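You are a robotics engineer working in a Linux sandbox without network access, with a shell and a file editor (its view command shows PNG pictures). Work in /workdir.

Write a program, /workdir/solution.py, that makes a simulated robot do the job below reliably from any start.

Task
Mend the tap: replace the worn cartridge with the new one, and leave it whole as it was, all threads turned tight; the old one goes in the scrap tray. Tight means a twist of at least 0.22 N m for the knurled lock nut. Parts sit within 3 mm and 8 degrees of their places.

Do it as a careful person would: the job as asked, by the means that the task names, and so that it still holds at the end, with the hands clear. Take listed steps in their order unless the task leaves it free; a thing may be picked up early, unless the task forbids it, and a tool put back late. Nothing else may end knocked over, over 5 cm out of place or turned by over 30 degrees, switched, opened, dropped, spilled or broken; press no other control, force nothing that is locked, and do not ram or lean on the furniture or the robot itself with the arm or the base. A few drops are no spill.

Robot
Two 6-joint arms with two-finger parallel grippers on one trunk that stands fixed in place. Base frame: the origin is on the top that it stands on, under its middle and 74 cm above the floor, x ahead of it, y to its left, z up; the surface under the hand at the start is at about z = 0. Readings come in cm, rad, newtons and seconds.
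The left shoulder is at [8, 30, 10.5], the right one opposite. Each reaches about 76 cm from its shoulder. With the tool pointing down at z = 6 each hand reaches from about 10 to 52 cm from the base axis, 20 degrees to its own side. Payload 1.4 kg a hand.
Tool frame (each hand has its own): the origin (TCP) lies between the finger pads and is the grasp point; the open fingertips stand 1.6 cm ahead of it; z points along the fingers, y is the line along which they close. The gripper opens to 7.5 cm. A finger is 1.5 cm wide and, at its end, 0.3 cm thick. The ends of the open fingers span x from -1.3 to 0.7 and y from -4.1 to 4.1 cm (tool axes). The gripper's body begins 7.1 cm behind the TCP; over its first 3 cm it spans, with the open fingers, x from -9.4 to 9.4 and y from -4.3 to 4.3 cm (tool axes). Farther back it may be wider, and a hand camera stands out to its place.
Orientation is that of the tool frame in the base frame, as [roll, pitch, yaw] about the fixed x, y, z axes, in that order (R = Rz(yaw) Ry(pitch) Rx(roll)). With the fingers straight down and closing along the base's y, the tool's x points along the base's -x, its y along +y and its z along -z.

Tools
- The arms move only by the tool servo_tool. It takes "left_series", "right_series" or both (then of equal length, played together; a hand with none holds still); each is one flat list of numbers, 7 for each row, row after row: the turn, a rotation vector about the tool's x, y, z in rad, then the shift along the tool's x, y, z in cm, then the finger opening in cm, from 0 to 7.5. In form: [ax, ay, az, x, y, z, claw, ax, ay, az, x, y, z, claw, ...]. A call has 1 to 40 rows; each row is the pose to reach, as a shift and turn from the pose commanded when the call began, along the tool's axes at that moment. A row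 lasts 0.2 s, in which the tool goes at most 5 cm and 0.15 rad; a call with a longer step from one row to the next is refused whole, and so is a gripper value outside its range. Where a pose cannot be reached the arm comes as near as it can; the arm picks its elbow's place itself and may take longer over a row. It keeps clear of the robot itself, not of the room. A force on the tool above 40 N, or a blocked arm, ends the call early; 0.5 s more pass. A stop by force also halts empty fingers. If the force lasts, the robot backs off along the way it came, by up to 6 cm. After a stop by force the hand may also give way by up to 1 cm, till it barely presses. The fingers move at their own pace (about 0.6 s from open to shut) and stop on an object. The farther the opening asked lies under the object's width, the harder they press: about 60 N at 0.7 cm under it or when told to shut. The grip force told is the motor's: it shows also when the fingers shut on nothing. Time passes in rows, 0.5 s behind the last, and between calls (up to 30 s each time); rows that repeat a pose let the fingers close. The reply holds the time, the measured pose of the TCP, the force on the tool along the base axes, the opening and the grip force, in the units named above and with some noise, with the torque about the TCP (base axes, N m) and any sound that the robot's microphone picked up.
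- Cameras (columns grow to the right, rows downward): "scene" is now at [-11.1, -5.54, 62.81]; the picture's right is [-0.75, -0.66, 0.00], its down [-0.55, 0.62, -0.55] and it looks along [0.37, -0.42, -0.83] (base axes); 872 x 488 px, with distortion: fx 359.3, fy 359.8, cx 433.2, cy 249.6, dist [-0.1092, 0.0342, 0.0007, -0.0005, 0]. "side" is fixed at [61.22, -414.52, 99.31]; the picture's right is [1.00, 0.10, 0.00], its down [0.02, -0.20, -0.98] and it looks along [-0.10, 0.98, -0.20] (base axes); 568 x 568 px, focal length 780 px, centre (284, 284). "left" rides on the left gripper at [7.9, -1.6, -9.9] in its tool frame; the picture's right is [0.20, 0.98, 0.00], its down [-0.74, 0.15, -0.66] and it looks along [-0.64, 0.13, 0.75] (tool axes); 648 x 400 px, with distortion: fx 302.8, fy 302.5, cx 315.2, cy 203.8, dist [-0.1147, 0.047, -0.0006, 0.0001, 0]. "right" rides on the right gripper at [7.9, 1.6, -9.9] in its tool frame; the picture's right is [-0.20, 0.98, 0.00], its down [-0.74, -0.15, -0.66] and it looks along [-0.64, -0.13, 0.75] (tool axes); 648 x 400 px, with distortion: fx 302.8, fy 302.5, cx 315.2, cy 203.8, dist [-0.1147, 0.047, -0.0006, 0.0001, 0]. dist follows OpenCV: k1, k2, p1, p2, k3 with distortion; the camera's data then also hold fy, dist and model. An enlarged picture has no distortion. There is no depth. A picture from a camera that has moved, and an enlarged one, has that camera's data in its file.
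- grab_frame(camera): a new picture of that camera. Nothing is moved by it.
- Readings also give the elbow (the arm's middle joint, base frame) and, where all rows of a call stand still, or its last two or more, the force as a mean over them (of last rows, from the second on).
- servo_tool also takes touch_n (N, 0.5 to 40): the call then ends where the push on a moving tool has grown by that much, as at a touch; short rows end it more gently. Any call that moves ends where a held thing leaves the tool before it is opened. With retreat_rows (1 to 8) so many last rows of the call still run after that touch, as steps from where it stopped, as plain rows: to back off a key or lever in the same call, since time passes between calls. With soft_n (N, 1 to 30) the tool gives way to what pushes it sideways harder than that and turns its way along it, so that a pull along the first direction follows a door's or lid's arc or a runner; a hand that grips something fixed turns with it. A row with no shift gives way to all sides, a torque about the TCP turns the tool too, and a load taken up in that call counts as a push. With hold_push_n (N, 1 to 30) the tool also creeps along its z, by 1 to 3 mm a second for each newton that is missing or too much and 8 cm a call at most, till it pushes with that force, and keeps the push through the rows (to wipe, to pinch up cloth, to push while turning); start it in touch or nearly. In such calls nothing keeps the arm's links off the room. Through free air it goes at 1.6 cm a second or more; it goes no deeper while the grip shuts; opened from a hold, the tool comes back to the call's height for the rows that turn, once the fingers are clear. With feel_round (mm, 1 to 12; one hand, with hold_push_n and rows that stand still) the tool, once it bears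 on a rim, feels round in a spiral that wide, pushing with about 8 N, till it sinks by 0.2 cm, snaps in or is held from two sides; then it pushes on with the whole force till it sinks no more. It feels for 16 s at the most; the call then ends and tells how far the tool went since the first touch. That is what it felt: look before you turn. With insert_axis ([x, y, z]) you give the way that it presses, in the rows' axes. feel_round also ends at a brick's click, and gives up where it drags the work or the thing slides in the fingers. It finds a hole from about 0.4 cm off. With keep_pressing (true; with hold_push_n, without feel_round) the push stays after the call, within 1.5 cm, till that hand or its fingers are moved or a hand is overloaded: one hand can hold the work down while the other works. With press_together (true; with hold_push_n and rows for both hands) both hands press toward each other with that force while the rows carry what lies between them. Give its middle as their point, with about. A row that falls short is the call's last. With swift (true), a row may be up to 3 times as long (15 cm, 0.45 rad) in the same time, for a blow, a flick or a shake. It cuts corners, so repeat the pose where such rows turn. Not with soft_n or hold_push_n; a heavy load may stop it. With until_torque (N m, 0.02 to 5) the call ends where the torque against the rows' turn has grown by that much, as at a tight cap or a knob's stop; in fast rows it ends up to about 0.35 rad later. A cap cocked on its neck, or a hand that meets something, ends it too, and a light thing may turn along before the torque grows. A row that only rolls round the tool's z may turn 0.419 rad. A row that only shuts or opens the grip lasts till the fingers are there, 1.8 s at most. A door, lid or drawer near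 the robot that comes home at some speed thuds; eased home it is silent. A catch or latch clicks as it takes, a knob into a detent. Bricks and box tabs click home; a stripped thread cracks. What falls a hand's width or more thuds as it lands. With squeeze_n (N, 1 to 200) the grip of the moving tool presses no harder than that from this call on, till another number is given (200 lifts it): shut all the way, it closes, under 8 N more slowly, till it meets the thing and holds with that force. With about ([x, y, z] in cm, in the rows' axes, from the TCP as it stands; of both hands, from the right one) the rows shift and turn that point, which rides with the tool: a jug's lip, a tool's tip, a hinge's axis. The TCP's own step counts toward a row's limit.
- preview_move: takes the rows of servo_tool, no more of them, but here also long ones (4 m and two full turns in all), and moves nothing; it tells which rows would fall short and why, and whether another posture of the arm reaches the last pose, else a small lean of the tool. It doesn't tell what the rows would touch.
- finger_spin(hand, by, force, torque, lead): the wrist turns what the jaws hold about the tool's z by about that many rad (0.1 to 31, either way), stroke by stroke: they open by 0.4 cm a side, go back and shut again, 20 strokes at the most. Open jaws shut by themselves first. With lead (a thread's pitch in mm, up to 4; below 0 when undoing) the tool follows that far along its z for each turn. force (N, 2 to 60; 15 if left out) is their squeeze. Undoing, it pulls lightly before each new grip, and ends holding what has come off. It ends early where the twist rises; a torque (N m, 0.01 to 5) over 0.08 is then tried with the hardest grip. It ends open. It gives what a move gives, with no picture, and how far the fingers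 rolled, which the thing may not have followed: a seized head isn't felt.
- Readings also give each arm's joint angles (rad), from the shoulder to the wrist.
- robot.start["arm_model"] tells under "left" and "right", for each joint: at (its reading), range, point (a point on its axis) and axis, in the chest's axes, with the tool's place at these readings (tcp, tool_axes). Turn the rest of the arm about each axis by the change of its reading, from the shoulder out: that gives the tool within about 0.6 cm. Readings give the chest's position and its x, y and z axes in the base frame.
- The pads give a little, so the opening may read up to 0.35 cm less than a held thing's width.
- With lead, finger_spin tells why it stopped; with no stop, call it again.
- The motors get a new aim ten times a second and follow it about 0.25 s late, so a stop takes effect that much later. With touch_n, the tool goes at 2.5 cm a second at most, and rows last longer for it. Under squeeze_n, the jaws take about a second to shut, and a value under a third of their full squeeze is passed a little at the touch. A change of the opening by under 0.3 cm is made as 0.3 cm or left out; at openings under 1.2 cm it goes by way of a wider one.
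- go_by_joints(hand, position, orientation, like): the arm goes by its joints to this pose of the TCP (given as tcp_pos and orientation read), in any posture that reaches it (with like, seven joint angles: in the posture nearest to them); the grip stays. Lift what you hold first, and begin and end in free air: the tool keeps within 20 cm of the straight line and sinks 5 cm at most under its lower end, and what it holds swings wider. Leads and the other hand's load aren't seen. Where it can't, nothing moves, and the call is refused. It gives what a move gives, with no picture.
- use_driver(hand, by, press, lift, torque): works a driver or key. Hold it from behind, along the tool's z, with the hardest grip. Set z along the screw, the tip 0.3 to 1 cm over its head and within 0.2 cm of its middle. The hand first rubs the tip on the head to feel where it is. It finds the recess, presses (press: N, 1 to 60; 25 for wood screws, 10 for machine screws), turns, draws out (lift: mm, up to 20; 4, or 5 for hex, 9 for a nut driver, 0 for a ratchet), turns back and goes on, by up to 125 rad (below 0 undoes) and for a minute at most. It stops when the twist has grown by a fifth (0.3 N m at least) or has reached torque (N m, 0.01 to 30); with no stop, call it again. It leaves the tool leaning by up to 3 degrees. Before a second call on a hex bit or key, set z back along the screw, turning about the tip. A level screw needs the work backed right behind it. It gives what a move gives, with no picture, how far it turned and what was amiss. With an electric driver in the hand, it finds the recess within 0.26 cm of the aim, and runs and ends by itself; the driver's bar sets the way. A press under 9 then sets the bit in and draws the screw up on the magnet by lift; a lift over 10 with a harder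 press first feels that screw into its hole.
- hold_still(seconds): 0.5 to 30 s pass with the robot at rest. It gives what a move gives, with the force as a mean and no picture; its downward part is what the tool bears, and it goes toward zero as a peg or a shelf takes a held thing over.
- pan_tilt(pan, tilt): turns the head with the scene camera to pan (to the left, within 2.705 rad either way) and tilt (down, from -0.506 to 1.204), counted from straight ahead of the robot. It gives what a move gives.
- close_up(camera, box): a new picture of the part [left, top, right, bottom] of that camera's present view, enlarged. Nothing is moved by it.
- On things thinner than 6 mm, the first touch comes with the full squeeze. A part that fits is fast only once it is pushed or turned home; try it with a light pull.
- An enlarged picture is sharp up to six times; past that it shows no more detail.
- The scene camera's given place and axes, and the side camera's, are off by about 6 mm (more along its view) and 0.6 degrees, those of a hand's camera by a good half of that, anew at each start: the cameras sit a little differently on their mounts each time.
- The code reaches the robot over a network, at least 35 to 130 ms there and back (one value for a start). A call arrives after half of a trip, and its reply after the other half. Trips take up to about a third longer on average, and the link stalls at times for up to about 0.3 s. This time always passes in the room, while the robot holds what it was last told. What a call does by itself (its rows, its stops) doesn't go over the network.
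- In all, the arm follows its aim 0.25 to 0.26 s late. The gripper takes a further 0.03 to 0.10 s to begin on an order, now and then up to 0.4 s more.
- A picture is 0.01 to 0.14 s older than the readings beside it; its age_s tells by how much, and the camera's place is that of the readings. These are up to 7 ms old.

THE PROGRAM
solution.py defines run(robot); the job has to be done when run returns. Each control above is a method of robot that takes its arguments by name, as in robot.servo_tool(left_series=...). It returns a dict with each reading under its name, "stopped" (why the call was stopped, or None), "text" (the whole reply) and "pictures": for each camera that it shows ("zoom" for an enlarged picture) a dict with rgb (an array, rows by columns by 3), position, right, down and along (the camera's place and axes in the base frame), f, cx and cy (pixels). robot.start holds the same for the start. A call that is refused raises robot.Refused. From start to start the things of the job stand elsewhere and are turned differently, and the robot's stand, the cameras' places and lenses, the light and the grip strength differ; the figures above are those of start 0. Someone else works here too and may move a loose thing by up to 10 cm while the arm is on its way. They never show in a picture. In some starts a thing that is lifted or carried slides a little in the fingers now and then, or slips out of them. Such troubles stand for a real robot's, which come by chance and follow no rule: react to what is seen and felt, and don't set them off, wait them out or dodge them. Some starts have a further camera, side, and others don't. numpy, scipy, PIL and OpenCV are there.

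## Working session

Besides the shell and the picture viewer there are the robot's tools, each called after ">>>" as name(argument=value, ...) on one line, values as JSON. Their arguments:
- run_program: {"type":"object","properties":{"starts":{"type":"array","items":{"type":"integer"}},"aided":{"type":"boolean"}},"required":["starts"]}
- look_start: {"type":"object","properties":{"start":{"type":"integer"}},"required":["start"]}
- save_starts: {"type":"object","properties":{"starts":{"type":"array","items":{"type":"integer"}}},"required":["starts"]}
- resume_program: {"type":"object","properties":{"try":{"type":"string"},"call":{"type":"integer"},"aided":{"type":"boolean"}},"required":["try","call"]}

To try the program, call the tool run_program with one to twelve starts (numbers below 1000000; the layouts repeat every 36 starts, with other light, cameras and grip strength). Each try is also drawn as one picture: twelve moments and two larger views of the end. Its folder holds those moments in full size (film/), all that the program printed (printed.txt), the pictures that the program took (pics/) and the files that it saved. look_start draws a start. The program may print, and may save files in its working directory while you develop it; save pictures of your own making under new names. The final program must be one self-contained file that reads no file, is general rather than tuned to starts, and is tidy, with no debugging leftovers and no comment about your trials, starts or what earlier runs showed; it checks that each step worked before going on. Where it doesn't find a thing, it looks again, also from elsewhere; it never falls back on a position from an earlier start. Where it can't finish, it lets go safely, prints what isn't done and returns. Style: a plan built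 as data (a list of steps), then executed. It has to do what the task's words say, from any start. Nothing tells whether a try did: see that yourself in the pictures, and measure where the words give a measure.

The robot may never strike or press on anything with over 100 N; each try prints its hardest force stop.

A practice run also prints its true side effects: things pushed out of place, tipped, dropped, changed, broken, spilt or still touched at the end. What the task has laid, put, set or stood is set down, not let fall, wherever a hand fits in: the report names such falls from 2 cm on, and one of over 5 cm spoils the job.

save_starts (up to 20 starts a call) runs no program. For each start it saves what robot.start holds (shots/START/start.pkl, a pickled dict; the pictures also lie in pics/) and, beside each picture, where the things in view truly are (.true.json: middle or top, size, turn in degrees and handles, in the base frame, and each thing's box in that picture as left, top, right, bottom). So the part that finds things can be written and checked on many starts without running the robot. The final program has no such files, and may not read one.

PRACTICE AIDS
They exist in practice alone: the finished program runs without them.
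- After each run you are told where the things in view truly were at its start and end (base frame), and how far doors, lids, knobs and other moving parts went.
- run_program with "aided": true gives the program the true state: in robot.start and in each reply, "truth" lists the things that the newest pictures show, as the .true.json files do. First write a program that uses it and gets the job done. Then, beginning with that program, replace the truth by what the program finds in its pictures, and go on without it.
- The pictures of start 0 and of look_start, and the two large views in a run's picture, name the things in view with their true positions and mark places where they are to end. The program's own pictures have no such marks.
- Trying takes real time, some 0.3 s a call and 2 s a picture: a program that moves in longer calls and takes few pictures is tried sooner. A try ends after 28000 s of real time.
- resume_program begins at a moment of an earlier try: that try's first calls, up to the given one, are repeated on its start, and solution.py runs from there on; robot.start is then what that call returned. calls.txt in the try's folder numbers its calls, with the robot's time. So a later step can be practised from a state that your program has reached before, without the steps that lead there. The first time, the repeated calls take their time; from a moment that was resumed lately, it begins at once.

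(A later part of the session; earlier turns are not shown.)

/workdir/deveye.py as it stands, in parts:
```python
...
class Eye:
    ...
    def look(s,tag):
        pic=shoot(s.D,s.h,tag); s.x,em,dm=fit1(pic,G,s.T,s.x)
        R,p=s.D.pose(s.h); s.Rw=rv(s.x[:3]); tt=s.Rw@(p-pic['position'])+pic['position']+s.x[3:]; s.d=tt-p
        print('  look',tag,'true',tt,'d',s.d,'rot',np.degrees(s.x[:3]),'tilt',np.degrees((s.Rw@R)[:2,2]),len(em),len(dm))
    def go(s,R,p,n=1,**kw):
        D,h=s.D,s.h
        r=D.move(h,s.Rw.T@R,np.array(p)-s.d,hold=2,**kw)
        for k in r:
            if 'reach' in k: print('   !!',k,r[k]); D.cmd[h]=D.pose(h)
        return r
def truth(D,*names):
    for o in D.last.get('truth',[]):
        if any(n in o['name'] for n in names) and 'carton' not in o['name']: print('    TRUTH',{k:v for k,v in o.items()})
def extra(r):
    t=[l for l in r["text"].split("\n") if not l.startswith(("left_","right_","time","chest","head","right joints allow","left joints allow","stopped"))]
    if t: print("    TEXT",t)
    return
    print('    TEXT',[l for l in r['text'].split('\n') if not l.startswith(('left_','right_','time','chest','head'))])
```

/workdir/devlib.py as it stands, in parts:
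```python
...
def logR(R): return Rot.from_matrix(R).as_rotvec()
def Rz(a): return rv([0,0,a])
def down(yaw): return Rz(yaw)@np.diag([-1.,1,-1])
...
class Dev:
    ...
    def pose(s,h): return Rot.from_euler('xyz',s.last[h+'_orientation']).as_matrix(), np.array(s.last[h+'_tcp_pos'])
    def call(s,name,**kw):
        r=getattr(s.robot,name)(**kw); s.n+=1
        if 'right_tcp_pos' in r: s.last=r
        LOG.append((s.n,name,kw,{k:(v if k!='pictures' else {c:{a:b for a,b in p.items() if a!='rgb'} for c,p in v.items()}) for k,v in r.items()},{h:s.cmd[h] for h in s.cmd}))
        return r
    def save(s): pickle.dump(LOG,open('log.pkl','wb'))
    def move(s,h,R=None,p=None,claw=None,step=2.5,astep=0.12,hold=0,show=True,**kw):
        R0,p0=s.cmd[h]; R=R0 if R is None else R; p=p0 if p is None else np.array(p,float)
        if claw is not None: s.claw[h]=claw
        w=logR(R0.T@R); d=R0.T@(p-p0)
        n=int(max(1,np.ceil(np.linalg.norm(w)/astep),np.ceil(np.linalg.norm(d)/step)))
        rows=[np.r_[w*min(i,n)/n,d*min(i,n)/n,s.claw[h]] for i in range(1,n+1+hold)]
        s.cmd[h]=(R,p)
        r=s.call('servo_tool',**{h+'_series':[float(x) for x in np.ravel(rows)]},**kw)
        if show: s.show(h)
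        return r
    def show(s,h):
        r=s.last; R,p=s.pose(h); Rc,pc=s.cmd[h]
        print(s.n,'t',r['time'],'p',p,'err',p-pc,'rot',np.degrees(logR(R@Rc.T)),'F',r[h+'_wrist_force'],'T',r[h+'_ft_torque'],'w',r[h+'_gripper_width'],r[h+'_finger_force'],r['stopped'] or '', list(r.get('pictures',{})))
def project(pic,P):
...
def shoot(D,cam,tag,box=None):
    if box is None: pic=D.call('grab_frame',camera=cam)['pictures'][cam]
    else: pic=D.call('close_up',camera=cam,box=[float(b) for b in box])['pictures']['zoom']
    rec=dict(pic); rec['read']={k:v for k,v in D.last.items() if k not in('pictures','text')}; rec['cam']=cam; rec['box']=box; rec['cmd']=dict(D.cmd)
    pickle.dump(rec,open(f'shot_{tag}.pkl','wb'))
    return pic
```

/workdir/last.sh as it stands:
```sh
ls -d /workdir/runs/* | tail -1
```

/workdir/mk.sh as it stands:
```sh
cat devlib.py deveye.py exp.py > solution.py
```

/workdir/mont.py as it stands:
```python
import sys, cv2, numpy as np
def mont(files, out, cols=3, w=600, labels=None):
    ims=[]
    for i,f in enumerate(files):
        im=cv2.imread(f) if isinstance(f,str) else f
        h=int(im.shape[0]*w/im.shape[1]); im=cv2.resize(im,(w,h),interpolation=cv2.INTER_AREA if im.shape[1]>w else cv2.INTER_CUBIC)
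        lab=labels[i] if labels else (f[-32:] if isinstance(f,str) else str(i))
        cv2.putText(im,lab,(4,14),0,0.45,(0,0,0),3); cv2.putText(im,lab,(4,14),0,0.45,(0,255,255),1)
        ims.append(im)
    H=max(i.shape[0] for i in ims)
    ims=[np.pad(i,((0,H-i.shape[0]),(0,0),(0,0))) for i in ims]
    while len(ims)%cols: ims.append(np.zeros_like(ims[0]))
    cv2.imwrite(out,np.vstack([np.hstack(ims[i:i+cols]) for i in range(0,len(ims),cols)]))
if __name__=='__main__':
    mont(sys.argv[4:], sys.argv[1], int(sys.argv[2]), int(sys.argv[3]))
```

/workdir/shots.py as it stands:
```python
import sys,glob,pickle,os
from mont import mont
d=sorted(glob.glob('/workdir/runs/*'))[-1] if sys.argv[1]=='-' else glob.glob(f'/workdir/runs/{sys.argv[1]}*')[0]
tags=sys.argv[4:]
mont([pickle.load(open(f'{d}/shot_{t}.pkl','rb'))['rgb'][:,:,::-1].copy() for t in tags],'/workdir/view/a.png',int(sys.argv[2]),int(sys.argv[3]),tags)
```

View /workdir/view/a.png

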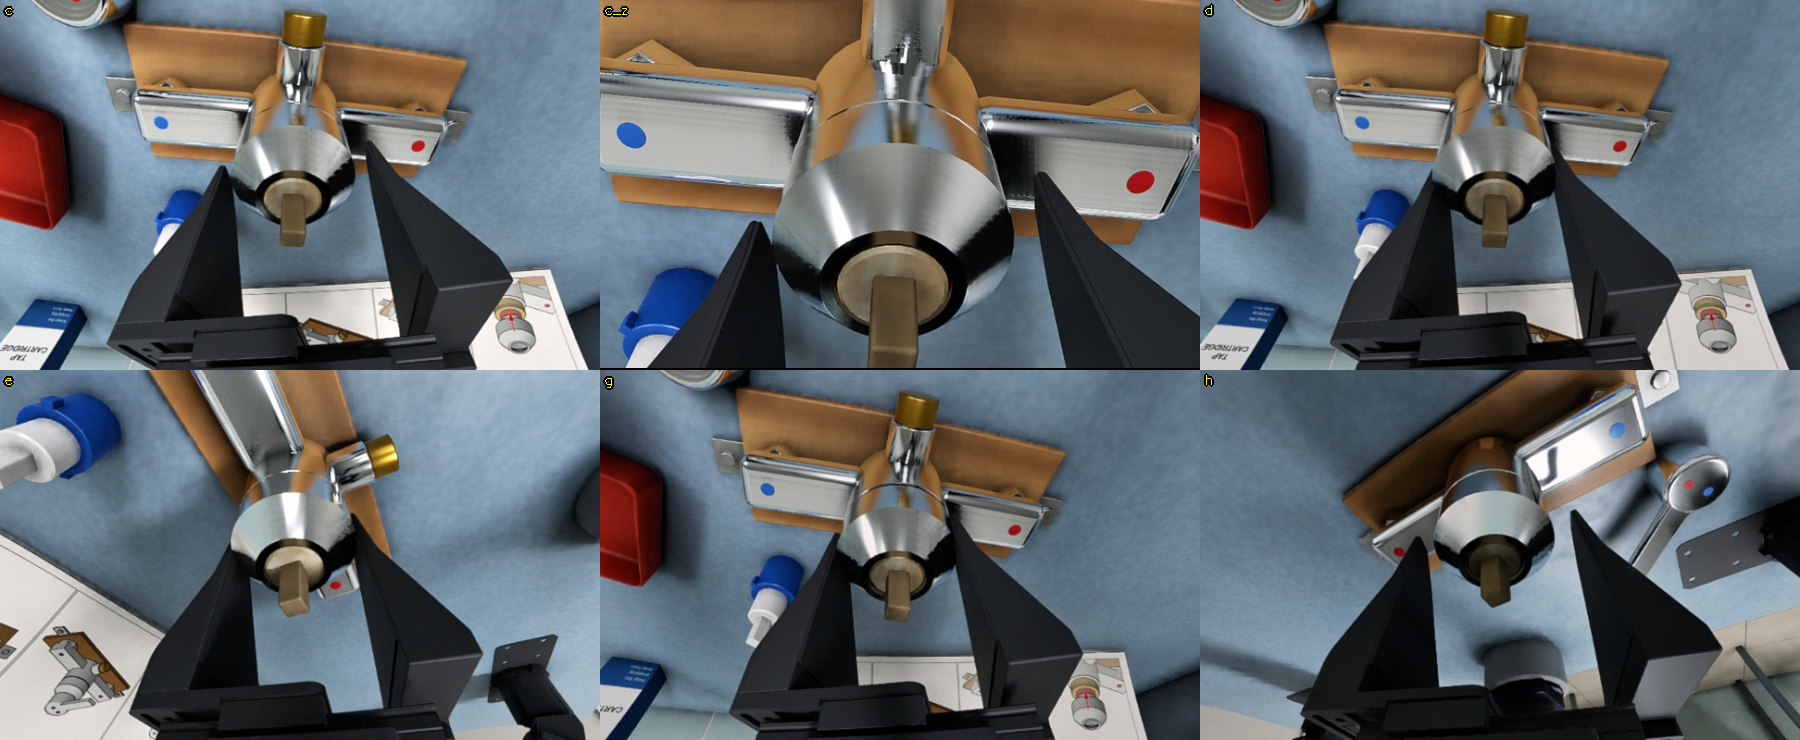

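```bash
cd /workdir; cat >> deveye.py <<'EOF'
def setdown(D,h,xy,z,claw,tag,R=None):
    p=D.cmd[h][1]
    r=D.move(h,R,[xy[0],xy[1],p[2]]); extra(r)
    r=D.move(h,p=[xy[0],xy[1],z+1],hold=1); extra(r)
    r=D.move(h,p=[xy[0],xy[1],z-1.],step=.2,touch_n=6); extra(r)
    D.cmd[h]=D.pose(h)
    shoot(D,h,tag+'1')
    D.move(h,claw=claw,hold=3)
    D.move(h,p=D.cmd[h][1]+[0,0,3])
    shoot(D,h,tag+'2',[220,60,420,260])
    D.move(h,p=[xy[0],xy[1],14])
EOF
cat > exp.py <<'EOF'
def run(robot):
    D=Dev(robot); h='right'; T=np.array([23.5,-10,0]); E=Eye(D,h,T)
    E.look('a')
    E.go(down(0.3),T+[0,0,13],claw=7)
    E.go(down(0.3),T+[0,0,7.8]); E.look('b')
    E.go(down(0.3),T+[0,0,7.8])
    r=D.move(h,claw=0,hold=3); extra(r)
    for i in range(4):
        r=D.move(h,p=D.cmd[h][1]+[0,0,.2]); extra(r)
    r=D.move(h,p=D.cmd[h][1]+[0,0,5.7],step=.6); extra(r)
    E.look('d'); truth(D,'dome','ring'); shoot(D,h,'d_z',[220,60,420,260])
    setdown(D,h,[33,-7],2.0,7,'dome')
    E.go(down(0.3),T+[0,0,14],claw=5)
    E.go(down(0.3),T+[0,0,9.1]); E.look('e'); truth(D,'dome','ring','nut')
    E.go(down(0.3),T+[0,0,9.1]); shoot(D,h,'e_z',[260,110,380,230])
    r=D.move(h,claw=0,hold=5,squeeze_n=25); extra(r); E.look('f')
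    for i in range(4):
        r=D.move(h,p=D.cmd[h][1]+[0,0,.2]); extra(r)
    r=D.move(h,p=D.cmd[h][1]+[0,0,4],step=.6); extra(r)
    E.look('g'); truth(D,'ring','nut'); shoot(D,h,'g_z',[260,80,380,230])
    setdown(D,h,[33,1],1.7,5,'ring')
    E.go(down(0.3),T+[0,0,14],claw=6.5)
    E.go(down(0.3),T+[0,0,7.6]); E.look('h'); truth(D,'dome','ring','nut')
    E.go(down(0.3),T+[0,0,7.6]); shoot(D,h,'h_z',[250,100,390,240])
    D.save()
EOF
sh mk.sh
```

```text
(no output)
```

>>> resume_program(try="005_start0", call=33, aided=true)

```text
start 0: the program ran to its end; ended at 92 s after 48 calls; force stops 1, the hardest at 40 N; side effects: none; picture: runs/007_start0/film.png
truly, at the start (base frame, cm): new cartridge middle [33.4, -18.2, 3.8], turned 48.0 degrees; chrome dome cover middle [23.5, -10.0, 7.5], turned -90.0 degrees; tap lever middle [19.9, -10.0, 11.3], turned -90.0 degrees; scrap tray top [28.3, -34.1, 0.4], turned -109.0 degrees; scrap tray middle [28.3, -34.1, 1.4], turned -109.0 degrees; shower head carton middle [50.0, 42.0, 4.0], turned -99.0 degrees; cartridge carton middle [58.0, -41.0, 4.8], turned -99.0 degrees; leaflet middle [53.1, 3.1, 13.3], turned -79.0 degrees; shower hose carton middle [52.0, -62.0, 3.0], turned -99.0 degrees
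truly, at the end (base frame, cm): new cartridge middle [33.4, -18.2, 3.8], turned 48.0 degrees; red heat limit ring middle [30.7, -1.8, 0.5], turned -90.0 degrees; knurled lock nut middle [23.5, -10.0, 6.7], turned -90.0 degrees; chrome dome cover middle [32.7, -7.4, 1.7], turned -88.0 degrees; tap lever middle [14.6, -18.6, 1.9], turned -138.0 degrees; worn cartridge middle [23.5, -10.0, 7.4], turned -90.0 degrees; scrap tray top [28.3, -34.1, 0.4], turned -109.0 degrees; shower head carton middle [50.0, 42.0, 4.0], turned -99.0 degrees; scrap tray middle [28.3, -34.1, 1.4], turned -109.0 degrees; leaflet middle [53.1, 3.1, 13.3], turned -79.0 degrees
3.7, -9.8, 12.3], 'size': [3.4, 3.4, 0.9], 'yaw': -89.0, 'tilt': 1, 'foot_top_z': [11.9, 12.8]}
    TRUTH {'name': 'knurled lock nut', 'centre': [23.5, -10.0, 6.7], 'size': [4.9, 4.9, 1.5], 'yaw': -90.0, 'tilt': 0, 'foot_top_z': [5.9, 7.4]}
36 t 77.8 p [31.12 -1.16 13.72] err [-1.88 -2.16 -0.26] rot [ 0.95 -1.08  0.79] F [-5.5, -5.4, -2.7] T [0.01, -0.02, 0.03] w 3.22 23.5  []
    TEXT ['right hand out of reach, approached as far as the arm can: row 5 (row 5: joint 4 at its end (1 is at the shoulder); short by 0.9 cm and 0.0 rad)']
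37 t 79.6 p [31.   -1.26  2.88] err [-2.   -2.26  0.18] rot [ 0.16 -0.32  0.49] F [-0.8, 0.1, 2.9] T [-0.05, 0.05, -0.01] w 3.22 22.8  []
38 t 81.7 p [30.89 -1.46  1.87] err [-2.11 -2.46  1.17] rot [ 0.19 -0.42  0.38] F [2.1, 1.7, 1.2] T [-0.11, -0.06, -0.01] w 3.22 23.1 stopped in row 7 (right hand): the force on the tool changed by as much as was asked; the commanded pose now lies on the row's line, as far along as the tool got []
40 t 83.6 p [30.91 -1.18  1.92] err [0.02 0.28 0.05] rot [ 0.71  0.05 -0.22] F [-4.0, -3.4, 0.3] T [0.06, -0.03, 0.0] w 5.02 0.1  []
41 t 84.6 p [30.94 -1.18  4.34] err [ 0.05  0.28 -0.53] rot [ 0.65  0.03 -0.11] F [0.5, 0.0, -3.0] T [0.09, 0.0, -0.04] w 5.02 0.1  []
43 t 86.2 p [32.73  0.73 11.96] err [-0.27 -0.27 -2.04] rot [ 0.91 -0.18  0.13] F [-6.1, -6.8, -3.7] T [0.09, 0.0, 0.03] w 5.02 0.0  []
44 t 88.4 p [ 23.25 -10.22  12.17] err [-0.34 -0.6  -1.95] rot [ 0.12  0.49 -0.33] F [3.7, 3.9, 1.1] T [-0.01, 0.05, -0.04] w 6.53 0.1  []
45 t 89.9 p [ 22.6  -10.77   7.53] err [-0.99 -1.15 -0.19] rot [-0.4   1.89  0.18] F [-3.0, -3.9, -1.1] T [0.1, 0.0, 0.01] w 6.53 0.0 stopped in row 5 (right hand): the force on the tool passed its limit at 40 N (the readings are from after the stop); the commanded pose is now the measured one []
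  look h true [ 22.53 -11.17   7.46] d [-0.07 -0.4  -0.07] rot [-0.48 -0.15 -0.86] tilt [-1.9  -0.25] 89 2
    TRUTH {'name': 'red heat limit ring', 'centre': [30.7, -1.8, 0.5], 'size': [3.4, 3.4, 0.9], 'yaw': -90.0, 'tilt': 0, 'foot_top_z': [0.0, 0.9]}
    TRUTH {'name': 'knurled lock nut', 'centre': [23.5, -10.0, 6.7], 'size': [4.9, 4.9, 1.5], 'yaw': -90.0, 'tilt': 0, 'foot_top_z': [5.9, 7.4]}
    TRUTH {'name': 'chrome dome cover', 'centre': [32.7, -7.4, 1.7], 'size': [5.6, 5.6, 3.3], 'yaw': -88.0, 'tilt': 0, 'foot_top_z': [0.0, 3.3]}
47 t 91.5 p [ 22.6  -10.79   7.54] err [-0.97 -1.19 -0.13] rot [-0.38  1.86  0.03] F [-2.2, -3.5, -1.5] T [0.06, 0.03, 0.02] w 6.53 0.0  []
```

```bash
cd /workdir; d=$(sh last.sh); cut -c1-200 $d/printed.txt | sed -n 6,48p | sed 's/ rot \[[^]]*\]//; s/\[\]$//'; python3 shots.py - 3 600 d d_z dome2 e_z f g_z ring1 ring2 h_z
```

```text
6 t 44.8 p [23.81 -9.7   7.86] err [ 0.12 -0.06 -0.  ] F [-2.1, -2.5, 0.6] T [0.01, -0.05, -0.02] w 5.33 60.2  
7 t 45.7 p [23.82 -9.7   7.92] err [ 0.13 -0.06 -0.14] F [-1.4, -1.1, -2.2] T [0.07, 0.02, -0.02] w 5.33 60.2  
    TEXT ['heard: pop']
8 t 46.5 p [23.84 -9.72  8.1 ] err [ 0.15 -0.08 -0.16] F [-2.1, -1.0, -2.2] T [0.04, -0.03, -0.01] w 5.33 59.7  
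9 t 47.4 p [23.89 -9.6   8.36] err [ 0.2   0.04 -0.1 ] F [-2.6, -2.8, -1.9] T [0.01, -0.05, -0.01] w 5.33 59.5  
10 t 48.2 p [23.87 -9.59  8.54] err [ 0.18  0.05 -0.12] F [-1.1, -1.7, -2.9] T [0.04, -0.02, 0.0] w 5.33 59.5  
11 t 50.8 p [23.91 -9.5  14.22] err [ 0.22  0.14 -0.14] F [-1.7, -3.2, -2.6] T [0.04, -0.02, 0.04] w 5.33 59.7  
  look d true [23.84 -9.85 14.13] d [-0.07 -0.35 -0.09] tilt [0.52 0.06] 99 2
    TRUTH {'name': 'red heat limit ring', 'centre': [23.5, -10.0, 7.9], 'size': [3.4, 3.4, 0.9], 'yaw': -90.0, 'tilt': 0, 'foot_top_z': [7.4, 8.3]}
    TRUTH {'name': 'chrome dome cover', 'centre': [23.6, -9.7, 13.8], 'size': [5.6, 5.6, 3.3], 'yaw': -90.0, 'tilt': 1, 'foot_top_z': [12.1, 15.5]}
14 t 52.8 p [33.35 -6.61 14.3 ] err [ 0.35  0.39 -0.06] F [-4.7, -1.8, -2.6] T [0.05, -0.05, -0.01] w 5.33 58.5  
15 t 54.6 p [33.01 -6.95  3.16] err [0.01 0.05 0.16] F [0.1, 0.3, 2.0] T [-0.08, 0.02, -0.04] w 5.33 58.6  
16 t 57.1 p [32.9  -7.03  1.85] err [-0.1  -0.03  0.85] F [4.7, 3.5, 2.4] T [-0.07, 0.09, -0.05] w 5.33 59.2 stopped in row 9 (right hand): the force on the tool changed by as 
18 t 59.3 p [32.88 -7.03  1.85] err [-0.02  0.    0.  ] F [-0.9, -0.9, -0.1] T [-0.04, 0.04, -0.02] w 7.02 0.1  
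19 t 60.4 p [33.16 -6.86  4.57] err [ 0.26  0.17 -0.28] F [-0.1, 0.2, -2.4] T [0.04, -0.06, -0.05] w 7.02 0.2  
21 t 62.0 p [33.36 -6.79 13.96] err [ 0.36  0.21 -0.04] F [-3.1, -2.4, -1.9] T [0.03, -0.04, -0.04] w 7.02 0.1  
22 t 63.8 p [23.68 -9.66 13.89] err [ 0.11 -0.01 -0.2 ] F [3.2, 3.5, 1.0] T [-0.04, 0.0, 0.04] w 5.02 0.0  
23 t 65.2 p [23.54 -9.76  9.32] err [-0.03 -0.11  0.13] F [0.4, 1.0, 1.3] T [-0.05, 0.04, 0.01] w 5.02 0.0  
  look e true [ 23.34 -10.13   9.24] d [-0.2  -0.37 -0.08] tilt [ 0.14 -0.26] 105 2
    TRUTH {'name': 'knurled lock nut', 'centre': [23.5, -10.0, 6.7], 'size': [4.9, 4.9, 1.5], 'yaw': -90.0, 'tilt': 0, 'foot_top_z': [5.9, 7.4]}
    TRUTH {'name': 'chrome dome cover', 'centre': [32.7, -7.4, 1.7], 'size': [5.6, 5.6, 3.3], 'yaw': -88.0, 'tilt': 0, 'foot_top_z': [0.0, 3.3]}
25 t 66.8 p [23.78 -9.78  9.16] err [ 0.08 -0.15 -0.02] F [-1.5, 0.0, 0.3] T [-0.06, 0.03, -0.01] w 5.02 0.1  
27 t 69.8 p [23.72 -9.76  9.2 ] err [ 0.02 -0.13  0.02] F [3.1, 2.7, 4.6] T [-0.08, -0.01, 0.06] w 3.22 23.8  
  look f true [ 23.57 -10.15   9.11] d [-0.15 -0.39 -0.09] tilt [ 0.17 -0.29] 111 2
29 t 71.1 p [23.71 -9.75  9.22] err [ 0.01 -0.12 -0.16] F [-1.4, 0.0, -1.0] T [0.03, -0.09, -0.01] w 3.22 23.4  
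30 t 71.9 p [23.75 -9.75  9.26] err [ 0.05 -0.12 -0.32] F [-0.3, -0.3, -2.6] T [-0.03, -0.02, -0.03] w 3.22 23.4  
31 t 72.7 p [23.81 -9.73  9.54] err [ 0.11 -0.1  -0.24] F [-0.8, -1.0, -1.7] T [-0.02, -0.06, -0.01] w 3.22 23.1  
32 t 73.6 p [23.84 -9.78  9.73] err [ 0.14 -0.15 -0.25] F [-2.4, -0.9, -2.3] T [0.0, -0.05, -0.04] w 3.22 23.4  
33 t 75.6 p [23.89 -9.56 13.7 ] err [ 0.19  0.07 -0.28] F [0.8, -0.8, -3.4] T [0.01, -0.05, -0.02] w 3.22 23.4  
  look g true [23.8  -9.94 13.58] d [-0.09 -0.38 -0.12] tilt [0.66 0.49] 108 2
    TRUTH {'name': 'red heat limit ring', 'centre': [23.7, -9.8, 12.3], 'size': [3.4, 3.4, 0.9], 'yaw': -89.0, 'tilt': 1, 'foot_top_z': [11.9, 12.8]}
    TRUTH {'name': 'knurled lock nut', 'centre': [23.5, -10.0, 6.7], 'size': [4.9, 4.9, 1.5], 'yaw': -90.0, 'tilt': 0, 'foot_top_z': [5.9, 7.4]}
36 t 77.8 p [31.12 -1.16 13.72] err [-1.88 -2.16 -0.26] F [-5.5, -5.4, -2.7] T [0.01, -0.02, 0.03] w 3.22 23.5  
    TEXT ['right hand out of reach, approached as far as the arm can: row 5 (row 5: joint 4 at its end (1 is at the shoulder); short by 0.9 cm and 0.0 rad)']
37 t 79.6 p [31.   -1.26  2.88] err [-2.   -2.26  0.18] F [-0.8, 0.1, 2.9] T [-0.05, 0.05, -0.01] w 3.22 22.8  
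38 t 81.7 p [30.89 -1.46  1.87] err [-2.11 -2.46  1.17] F [2.1, 1.7, 1.2] T [-0.11, -0.06, -0.01] w 3.22 23.1 stopped in row 7 (right hand): the force on the tool changed by as
40 t 83.6 p [30.91 -1.18  1.92] err [0.02 0.28 0.05] F [-4.0, -3.4, 0.3] T [0.06, -0.03, 0.0] w 5.02 0.1  
41 t 84.6 p [30.94 -1.18  4.34] err [ 0.05  0.28 -0.53] F [0.5, 0.0, -3.0] T [0.09, 0.0, -0.04] w 5.02 0.1  
43 t 86.2 p [32.73  0.73 11.96] err [-0.27 -0.27 -2.04] F [-6.1, -6.8, -3.7] T [0.09, 0.0, 0.03] w 5.02 0.0  
44 t 88.4 p [ 23.25 -10.22  12.17] err [-0.34 -0.6  -1.95] F [3.7, 3.9, 1.1] T [-0.01, 0.05, -0.04] w 6.53 0.1  
45 t 89.9 p [ 22.6  -10.77   7.53] err [-0.99 -1.15 -0.19] F [-3.0, -3.9, -1.1] T [0.1, 0.0, 0.01] w 6.53 0.0 stopped in row 5 (right hand): the force on the tool passed its li
  look h true [ 22.53 -11.17   7.46] d [-0.07 -0.4  -0.07] tilt [-1.9  -0.25] 89 2
    TRUTH {'name': 'red heat limit ring', 'centre': [30.7, -1.8, 0.5], 'size': [3.4, 3.4, 0.9], 'yaw': -90.0, 'tilt': 0, 'foot_top_z': [0.0, 0.9]}
```

View /workdir/view/a.png

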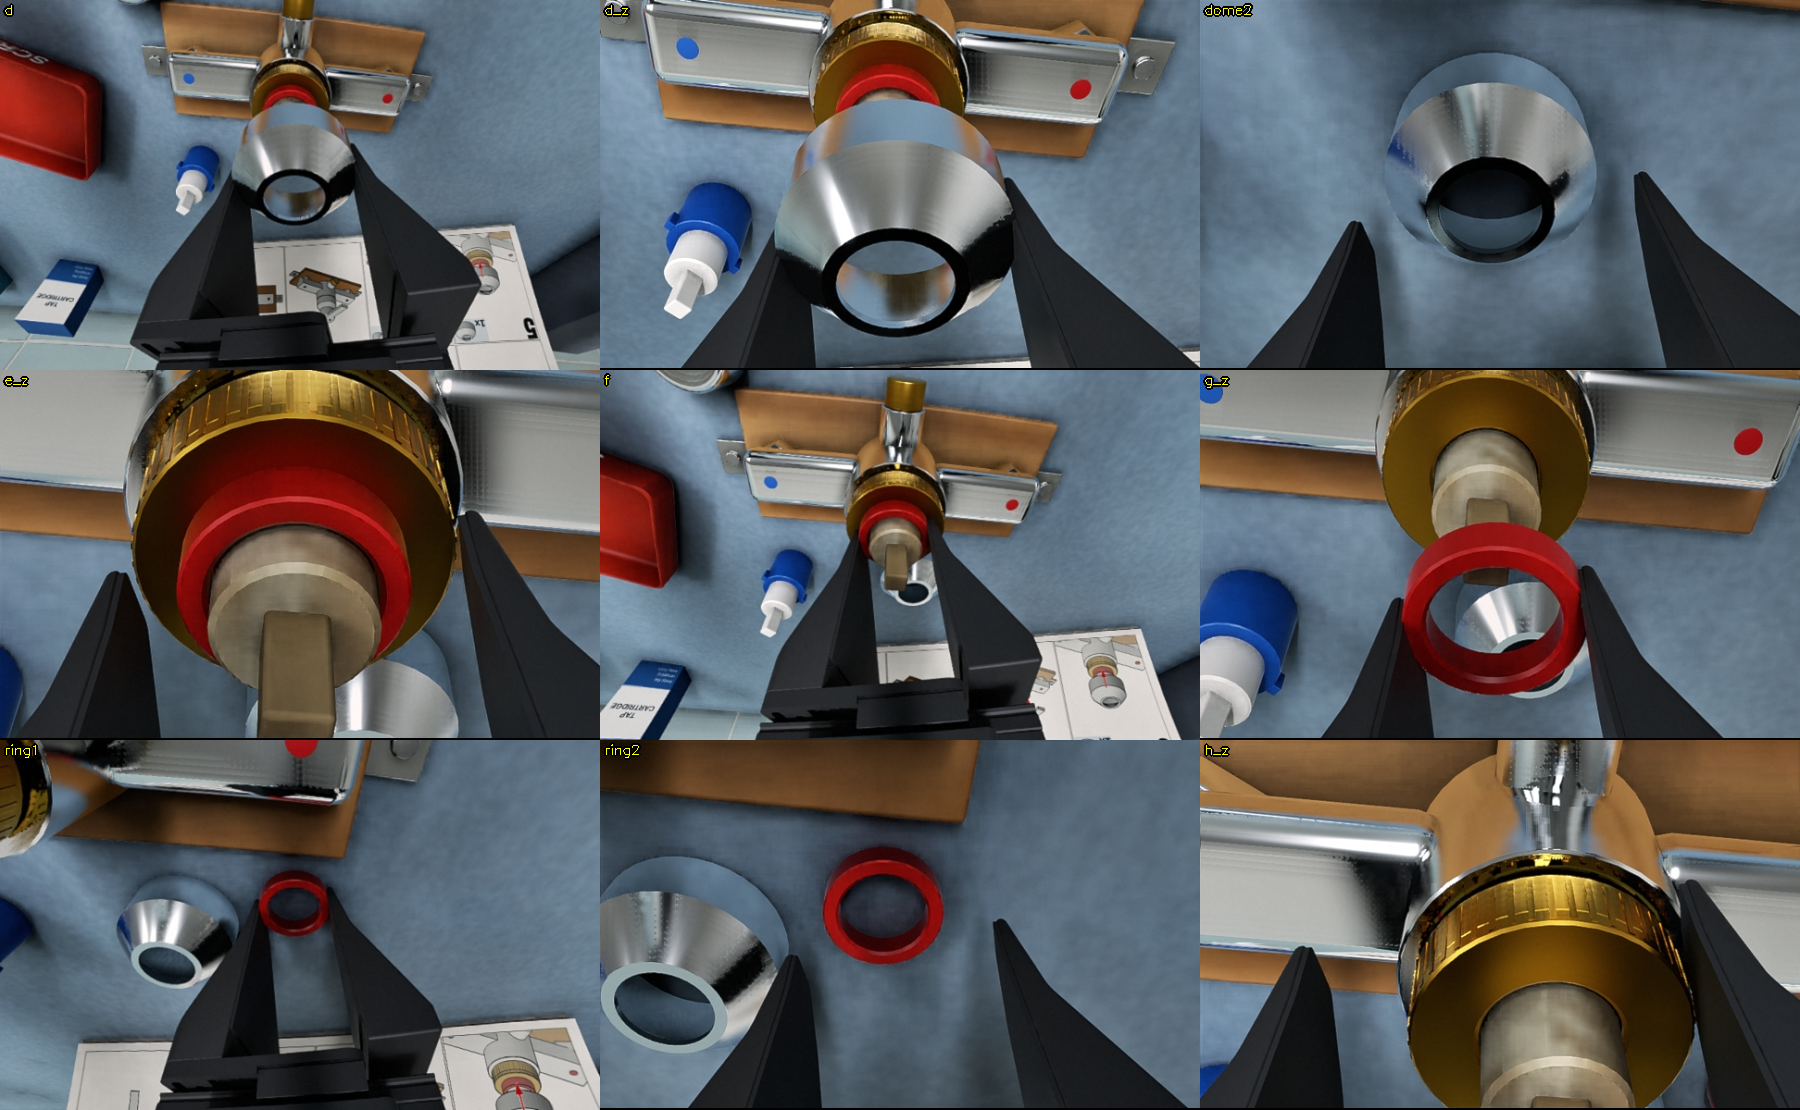

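```bash
cd /workdir; tail -8 runs/007_start0/calls.txt; python3 - <<'EOF'
s=open('devlib.py').read()
s=s.replace("        if show: s.show(h)\n","        if show: s.show(h)\n        if any('reach' in k for k in r) or 'now the measured' in (r['stopped'] or ''): s.cmd[h]=s.pose(h)\n")
s=s.replace("r['stopped'] or '', list(r.get('pictures',{})))","(r['stopped'] or '')[:90])")
s=s.replace("print(s.n,'t',r['time'],'p',p,'err',p-pc,'rot',np.degrees(logR(R@Rc.T)),","print(s.n,'p',p,'e',p-pc,'r',np.degrees(logR(R@Rc.T)).round(1),")
open('devlib.py','w').write(s)
s=open('deveye.py').read()
s=s.replace("print('    TRUTH',{k:v for k,v in o.items()})","print('    TRUTH',o['name'],o.get('centre'),o['yaw'],o.get('tilt'),o.get('foot_top_z'))")
open('deveye.py','w').write(s)
EOF
cat > exp.py <<'EOF'
def run(robot):
    D=Dev(robot); h='right'; T=np.array([23.5,-10,0]); E=Eye(D,h,T)
    D.move(h,down(0.3),[23,-10,13.5],claw=6.5,hold=2); E.look('a')
    E.go(down(0.3),T+[0,0,7.7]); E.look('b')
    E.go(down(0.3),T+[0,0,7.7]); shoot(D,h,'h_z',[250,100,390,240])
    r=D.move(h,claw=0,hold=5,squeeze_n=200); extra(r); E.look('f')
    for i in range(6):
        r=D.move(h,Rz(0.1 if i<3 else .6)@D.cmd[h][0]); extra(r); E.look('e'); truth(D,'nut')
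    r=D.move(h,claw=6.0,hold=3)
    E.go(down(0.3),T+[0,0,7.75]); E.look('f')
    for k in range(3):
        r=D.call('finger_spin',hand=h,by=-6.0,force=30,lead=-1.5); D.show(h); extra(r); print(r['time'])
        D.cmd[h]=D.pose(h); E.look(f'g{k}'); truth(D,'nut')
        if r['stopped']: break
    D.save()
EOF
sh mk.sh
```

```text
74 84.6 s servo_tool
75 84.8 s close_up
76 86.2 s servo_tool
77 88.4 s servo_tool
78 89.9 s servo_tool
79 90.0 s grab_frame
80 91.5 s servo_tool
81 91.6 s close_up
```

>>> resume_program(try="007_start0", call=76, aided=true)

```text
start 0: the program ran to its end; ended at 345 s after 29 calls; force stops 0; side effects: none; picture: runs/008_start0/film.png
truly, at the start (base frame, cm): new cartridge middle [33.4, -18.2, 3.8], turned 48.0 degrees; chrome dome cover middle [23.5, -10.0, 7.5], turned -90.0 degrees; tap lever middle [19.9, -10.0, 11.3], turned -90.0 degrees; scrap tray top [28.3, -34.1, 0.4], turned -109.0 degrees; scrap tray middle [28.3, -34.1, 1.4], turned -109.0 degrees; shower head carton middle [50.0, 42.0, 4.0], turned -99.0 degrees; cartridge carton middle [58.0, -41.0, 4.8], turned -99.0 degrees; leaflet middle [53.1, 3.1, 13.3], turned -79.0 degrees; shower hose carton middle [52.0, -62.0, 3.0], turned -99.0 degrees
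truly, at the end (base frame, cm): new cartridge middle [33.4, -18.2, 3.8], turned 48.0 degrees; red heat limit ring middle [30.7, -2.1, 0.5], turned -90.0 degrees; knurled lock nut middle [23.5, -10.0, 7.1], turned -113.0 degrees; chrome dome cover middle [32.9, -7.9, 1.7], turned -88.0 degrees; tap lever middle [14.6, -18.6, 1.9], turned -138.0 degrees; worn cartridge middle [23.5, -10.0, 7.4], turned -90.0 degrees; scrap tray top [28.3, -34.1, 0.4], turned -109.0 degrees; shower head carton middle [50.0, 42.0, 4.0], turned -99.0 degrees; scrap tray middle [28.3, -34.1, 1.4], turned -109.0 degrees; leaflet middle [53.1, 3.1, 13.3], turned -79.0 degrees
.3 -2.1] F [-4.6, -1.6, 2.3] T [-0.32, -0.5, -0.12] w 4.71 60.0 
  look e true [ 23.33 -10.3    7.87] d [-0.12 -0.43 -0.09] rot [-0.68 -0.22 -0.72] tilt [-0.5  -0.08] 86 2
    TRUTH knurled lock nut [23.5, -10.0, 6.7] -74.0 0 [6.0, 7.5]
15 p [23.46 -9.79  8.08] e [-0.21 -0.14  0.31] r [-0.6  0.  -2.1] F [1.5, 2.2, 4.2] T [0.05, -0.54, -0.09] w 4.71 60.2 
  look e true [ 23.55 -10.36   7.94] d [ 0.09 -0.57 -0.14] rot [-0.7  -0.21 -0.89] tilt [-0.56 -0.93] 81 1
    TRUTH knurled lock nut [23.5, -10.0, 6.7] -40.0 0 [6.0, 7.5]
17 p [23.54 -9.78  8.09] e [-0.13 -0.13  0.32] r [-0.4 -0.4 -2.7] F [-3.6, -1.2, 1.9] T [0.32, -0.86, -0.08] w 4.71 59.7 
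  look e true [ 23.75 -10.34   7.95] d [ 0.21 -0.56 -0.14] rot [-0.67 -0.02 -0.81] tilt [-0.4  -1.15] 70 0
    TRUTH knurled lock nut [23.5, -10.0, 6.7] -6.0 0 [6.0, 7.5]
19 p [23.63 -9.77  8.11] e [-0.04 -0.12  0.34] r [ 0.3 -0.6 -2.4] F [-0.3, 2.7, 6.3] T [0.08, -0.4, -0.05] w 4.71 59.6 
  look e true [ 23.88 -10.14   7.9 ] d [ 0.25 -0.37 -0.21] rot [-0.85  0.2  -0.59] tilt [-0.27 -1.16] 45 0
    TRUTH knurled lock nut [23.5, -10.0, 6.7] 29.0 0 [6.0, 7.5]
21 p [23.69 -9.74  8.15] e [ 0.02 -0.09  0.38] r [ 0.4 -0.8 -1.1] F [-0.1, -0.6, -0.3] T [0.03, -0.02, -0.02] w 6.01 0.1 
22 p [22.87 -9.98  8.05] e [-0.38 -0.35  0.09] r [-0.5  0.8  0.4] F [2.3, 3.1, -0.1] T [-0.07, 0.01, 0.04] w 6.01 0.1 
  look f true [ 22.7  -10.37   7.93] d [-0.17 -0.39 -0.12] rot [-0.87 -0.09 -0.57] tilt [-0.56 -0.56] 95 2
24 p [23.47 -9.97  8.18] e [ 0.22 -0.34  0.22] r [ 0.  -0.1 52.4] F [-0.2, -0.2, -0.6] T [0.03, -0.03, 0.04] w 7.49 0.1 
    TEXT ['fingers rolled: -6.004', 'strokes: 6']
199.2
  look g0 true [ 23.47 -10.48   7.99] d [ 0.   -0.51 -0.19] rot [-0.63 -0.09 -0.55] tilt [-0.41  0.11] 69 2
    TRUTH knurled lock nut [23.5, -10.0, 6.9] 5.0 0 [6.1, 7.6]
26 p [23.56 -9.84  8.42] e [0.09 0.13 0.24] r [ -0.2  -0.2 -15.5] F [-1.3, -0.3, 0.0] T [-0.01, 0.0, 0.04] w 7.46 0.1 
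    TEXT ['fingers rolled: -6.004', 'strokes: 5']
275.7
  look g1 true [ 23.48 -10.29   8.28] d [-0.08 -0.45 -0.14] rot [-0.64 -0.11 -0.5 ] tilt [-0.05 -0.03] 86 2
    TRUTH knurled lock nut [23.5, -10.0, 7.0] -24.0 0 [6.3, 7.8]
28 p [23.56 -9.67  8.71] e [0.   0.17 0.29] r [ 0.4 -0.8 79.5] F [-2.0, -3.9, -0.3] T [0.0, 0.0, 0.04] w 7.23 0.2 
    TEXT ['fingers rolled: -4.904', 'strokes: 7']
344.5
  look g2 true [ 23.8  -10.2    8.49] d [ 0.24 -0.53 -0.22] rot [-0.78  0.31 -0.63] tilt [-0.6 -0.1] 38 1
    TRUTH knurled lock nut [23.5, -10.0, 7.1] -113.0 0 [6.4, 7.9]
```

```bash
cd /workdir; sed -n 4,13p runs/008_start0/printed.txt | cut -c1-170; tail -3 runs/008_start0/calls.txt
cat > exp.py <<'EOF'
def run(robot):
    D=Dev(robot); h='right'; T=np.array([23.5,-10,0]); E=Eye(D,h,T)
    D.move(h,down(0.0),claw=7,hold=2); E.look('a')
    z=8.1
    for k in range(6):
        E.go(down(-0.2),T+[0,0,z],show=False); E.look('b'); E.go(down(-0.2),T+[0,0,z],show=False)
        r=D.move(h,claw=0,hold=5,squeeze_n=30); extra(r)
        r=D.move(h,Rz(2.0)@D.cmd[h][0],D.cmd[h][1]+[0,0,.05],hold=1); extra(r); truth(D,'nut')
        z+=0.05
        z0=D.pose(h)[1][2]
        r=D.move(h,p=D.cmd[h][1]+[0,0,.5],step=.25,hold=1); extra(r)
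        E.look('c'); truth(D,'nut')
        if D.pose(h)[1][2]-z0>.27: break
        r=D.move(h,p=D.cmd[h][1]+[0,0,-.5],show=False)
        r=D.move(h,claw=7,hold=3,show=False)
    else:
        D.save(); return
    r=D.move(h,p=D.cmd[h][1]+[0,0,5.2],step=.6); extra(r)
    shoot(D,h,'d_z',[250,60,390,230])
    setdown(D,h,[30,-25],1.7,6.5,'nut',down(0.3)); truth(D,'nut')
    E.go(down(0.3),T+[0,0,14],claw=4.5); E.look('e')
    E.go(down(0.0),T+[0,0,8.9]); E.look('f'); shoot(D,h,'f_z',[260,90,380,230])
    E.go(down(0.0),T+[0,0,8.9])
    r=D.move(h,claw=0,hold=5,squeeze_n=200); extra(r); E.look('g')
    for i in range(4):
        r=D.move(h,p=D.cmd[h][1]+[0,0,.3]); extra(r)
    r=D.move(h,p=D.cmd[h][1]+[0,0,4],step=.6); extra(r)
    E.look('i'); truth(D,'worn'); shoot(D,h,'i_z',[260,50,380,200])
    setdown(D,h,[28.3,-34.1],5.7,4.5,'worn'); truth(D,'worn')
    E.go(down(0.3),T+[0,0,14],claw=7.5); E.look('j')
    E.go(down(0.3),T+[2,0,10]); E.look('k'); shoot(D,h,'k_z',[250,40,390,190])
    D.save()
EOF
sh mk.sh
```

```text
  look b true [ 23.37 -10.44   7.99] d [-0.17 -0.35 -0.07] rot [-0.81 -0.19 -0.65] tilt [-0.34 -0.87] 102 2
5 p [ 23.5  -10.04   8.01] e [-0.17 -0.39  0.24] r [-0.9  0.4 -0.6] F [-3.2, -2.0, -1.0] T [-0.09, 0.01, -0.03] w 6.53 0.0 
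7 p [23.43 -9.8   7.99] e [-0.24 -0.15  0.22] r [-0.3  0.7 -0.6] F [0.7, 0.1, 2.8] T [-0.14, -0.09, -0.05] w 4.71 59.8 
  look f true [ 23.31 -10.22   7.9 ] d [-0.12 -0.42 -0.09] rot [-0.76 -0.16 -0.84] tilt [-0.72 -0.21] 105 2
9 p [23.34 -9.75  7.98] e [-0.33 -0.1   0.21] r [-0.4  0.6 -2.2] F [-2.0, -2.4, 1.5] T [-0.24, 0.01, -0.13] w 4.71 59.8 
  look e true [ 23.26 -10.2    7.92] d [-0.08 -0.45 -0.06] rot [-0.72 -0.17 -1.03] tilt [-0.68 -0.26] 103 2
    TRUTH knurled lock nut [23.5, -10.0, 6.7] -86.0 0 [5.9, 7.5]
11 p [23.35 -9.78  7.98] e [-0.32 -0.13  0.21] r [-0.2  0.3 -1.9] F [-3.5, -1.4, 2.0] T [-0.35, -0.14, -0.09] w 4.71 59.9 
  look e true [ 23.3  -10.26   7.9 ] d [-0.05 -0.48 -0.08] rot [-0.66 -0.15 -0.99] tilt [-0.46 -0.09] 94 2
    TRUTH knurled lock nut [23.5, -10.0, 6.7] -80.0 0 [6.0, 7.5]
103 275.8 s grab_frame
104 344.5 s finger_spin
105 344.6 s grab_frame
```

>>> resume_program(try="008_start0", call=104, aided=true)

```text
start 0: the program ran to its end; ended at 406 s after 47 calls; force stops 1, the hardest at 43 N; side effects: none; picture: runs/009_start0/film.png
truly, at the start (base frame, cm): new cartridge middle [33.4, -18.2, 3.8], turned 48.0 degrees; chrome dome cover middle [23.5, -10.0, 7.5], turned -90.0 degrees; tap lever middle [19.9, -10.0, 11.3], turned -90.0 degrees; scrap tray top [28.3, -34.1, 0.4], turned -109.0 degrees; scrap tray middle [28.3, -34.1, 1.4], turned -109.0 degrees; shower head carton middle [50.0, 42.0, 4.0], turned -99.0 degrees; cartridge carton middle [58.0, -41.0, 4.8], turned -99.0 degrees; leaflet middle [53.1, 3.1, 13.3], turned -79.0 degrees; shower hose carton middle [52.0, -62.0, 3.0], turned -99.0 degrees
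truly, at the end (base frame, cm): new cartridge middle [33.4, -18.2, 3.8], turned 48.0 degrees; red heat limit ring middle [30.7, -2.1, 0.5], turned -90.0 degrees; knurled lock nut middle [28.4, -26.2, 2.2], turned -87.0 degrees; chrome dome cover middle [32.9, -7.9, 1.7], turned -88.0 degrees; tap lever middle [14.6, -18.6, 1.9], turned -138.0 degrees; worn cartridge middle [28.5, -34.6, 4.2], turned -83.0 degrees; scrap tray top [28.3, -34.9, 0.4], turned -110.0 degrees; shower head carton middle [50.0, 42.0, 4.0], turned -99.0 degrees; scrap tray middle [28.3, -34.9, 1.4], turned -110.0 degrees; leaflet middle [53.1, 3.1, 13.3], turned -79.0 degrees
[23.08 -9.86  8.83] e [-0.65 -0.22 -0.41] r [-0.3  2.1  0.3] F [-4.0, -0.8, -2.9] T [-0.01, 0.0, 0.04] w 2.29 60.1 
    TEXT ['stops so far: 1, the hardest at 43 N']
29 p [23.08 -9.81  9.13] e [-0.65 -0.17 -0.41] r [-0.3  2.1  0.4] F [-4.1, -3.5, -3.0] T [0.0, 0.02, 0.06] w 2.29 59.9 
    TEXT ['stops so far: 1, the hardest at 43 N']
30 p [23.11 -9.84  9.3 ] e [-0.62 -0.2  -0.54] r [-0.3  2.2  0.3] F [-3.7, -1.8, -3.3] T [-0.01, -0.03, 0.03] w 2.29 60.0 
    TEXT ['stops so far: 1, the hardest at 43 N']
31 p [23.1  -9.85  9.58] e [-0.63 -0.21 -0.56] r [-0.3  2.2  0.2] F [-4.2, -0.6, -2.5] T [-0.01, -0.04, 0.04] w 2.29 59.3 
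    TEXT ['stops so far: 1, the hardest at 43 N']
32 p [23.69 -9.46 13.59] e [-0.04  0.18 -0.55] r [0.5 0.9 0.4] F [-2.3, -0.9, -2.2] T [0.03, 0.02, 0.03] w 2.29 59.9 
    TEXT ['stops so far: 1, the hardest at 43 N']
  look i true [23.5  -9.69 13.52] d [-0.19 -0.23 -0.07] rot [-0.55 -0.13 -0.7 ] tilt [-0.85  0.74] 116 2
    TRUTH worn cartridge [24.3, -9.6, 12.2] -91.0 2 [8.3, 16.0]
35 p [ 28.43 -34.19  13.9 ] e [ 0.13 -0.09 -0.24] r [-0.3  0.5 -1.3] F [-3.3, 0.4, -2.7] T [0.01, 0.0, -0.06] w 2.29 60.3 
    TEXT ['stops so far: 1, the hardest at 43 N']
36 p [ 28.06 -34.21   6.63] e [-0.24 -0.11 -0.07] r [-0.1  1.2 -0.3] F [-0.9, -0.8, 1.7] T [0.02, 0.04, 0.01] w 2.29 59.8 
    TEXT ['stops so far: 1, the hardest at 43 N']
37 p [ 27.96 -34.23   5.48] e [-0.34 -0.13  0.78] r [-0.1  1.2 -0.3] F [0.6, 0.1, 1.7] T [-0.01, -0.03, -0.05] w 2.29 59.5 stopped in row 7 (right hand): the force on the tool changed by as much as was asked; the 
    TEXT ['stops so far: 1, the hardest at 43 N']
39 p [ 28.05 -34.19   5.51] e [0.09 0.04 0.03] r [0. 0. 0.] F [-4.0, -0.6, -0.8] T [-0.01, -0.05, 0.02] w 4.47 0.0 
40 p [ 28.37 -34.34   8.28] e [ 0.41 -0.11 -0.2 ] r [-0.2 -0.9 -0.2] F [-0.4, 0.9, -2.4] T [-0.03, -0.04, -0.04] w 4.47 0.1 
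42 p [ 28.83 -34.29  13.85] e [ 0.53 -0.19 -0.15] r [-0.2 -1.3  0. ] F [-0.4, 0.0, -2.7] T [-0.04, -0.05, 0.0] w 4.47 0.1 
    TRUTH worn cartridge [28.5, -34.6, 4.2] -83.0 0 [0.4, 8.0]
43 p [23.67 -9.61 13.8 ] e [-0.02  0.16 -0.27] r [0.3 0.1 0.6] F [-3.4, -3.6, -2.8] T [0.01, 0.03, 0.07] w 7.49 0.1 
  look j true [23.44 -9.92 13.74] d [-0.23 -0.31 -0.06] rot [-0.59 -0.07 -0.71] tilt [-0.21  0.26] 120 2
45 p [25.83 -9.51  9.94] e [ 0.1   0.18 -0.12] r [ 0.3  0.1 -0.2] F [0.4, 0.9, 3.0] T [0.02, 0.03, -0.01] w 7.49 0.0 
  look k true [25.6  -9.83  9.89] d [-0.23 -0.32 -0.05] rot [-0.45 -0.06 -0.58] tilt [-0.09  0.44] 75 2
```

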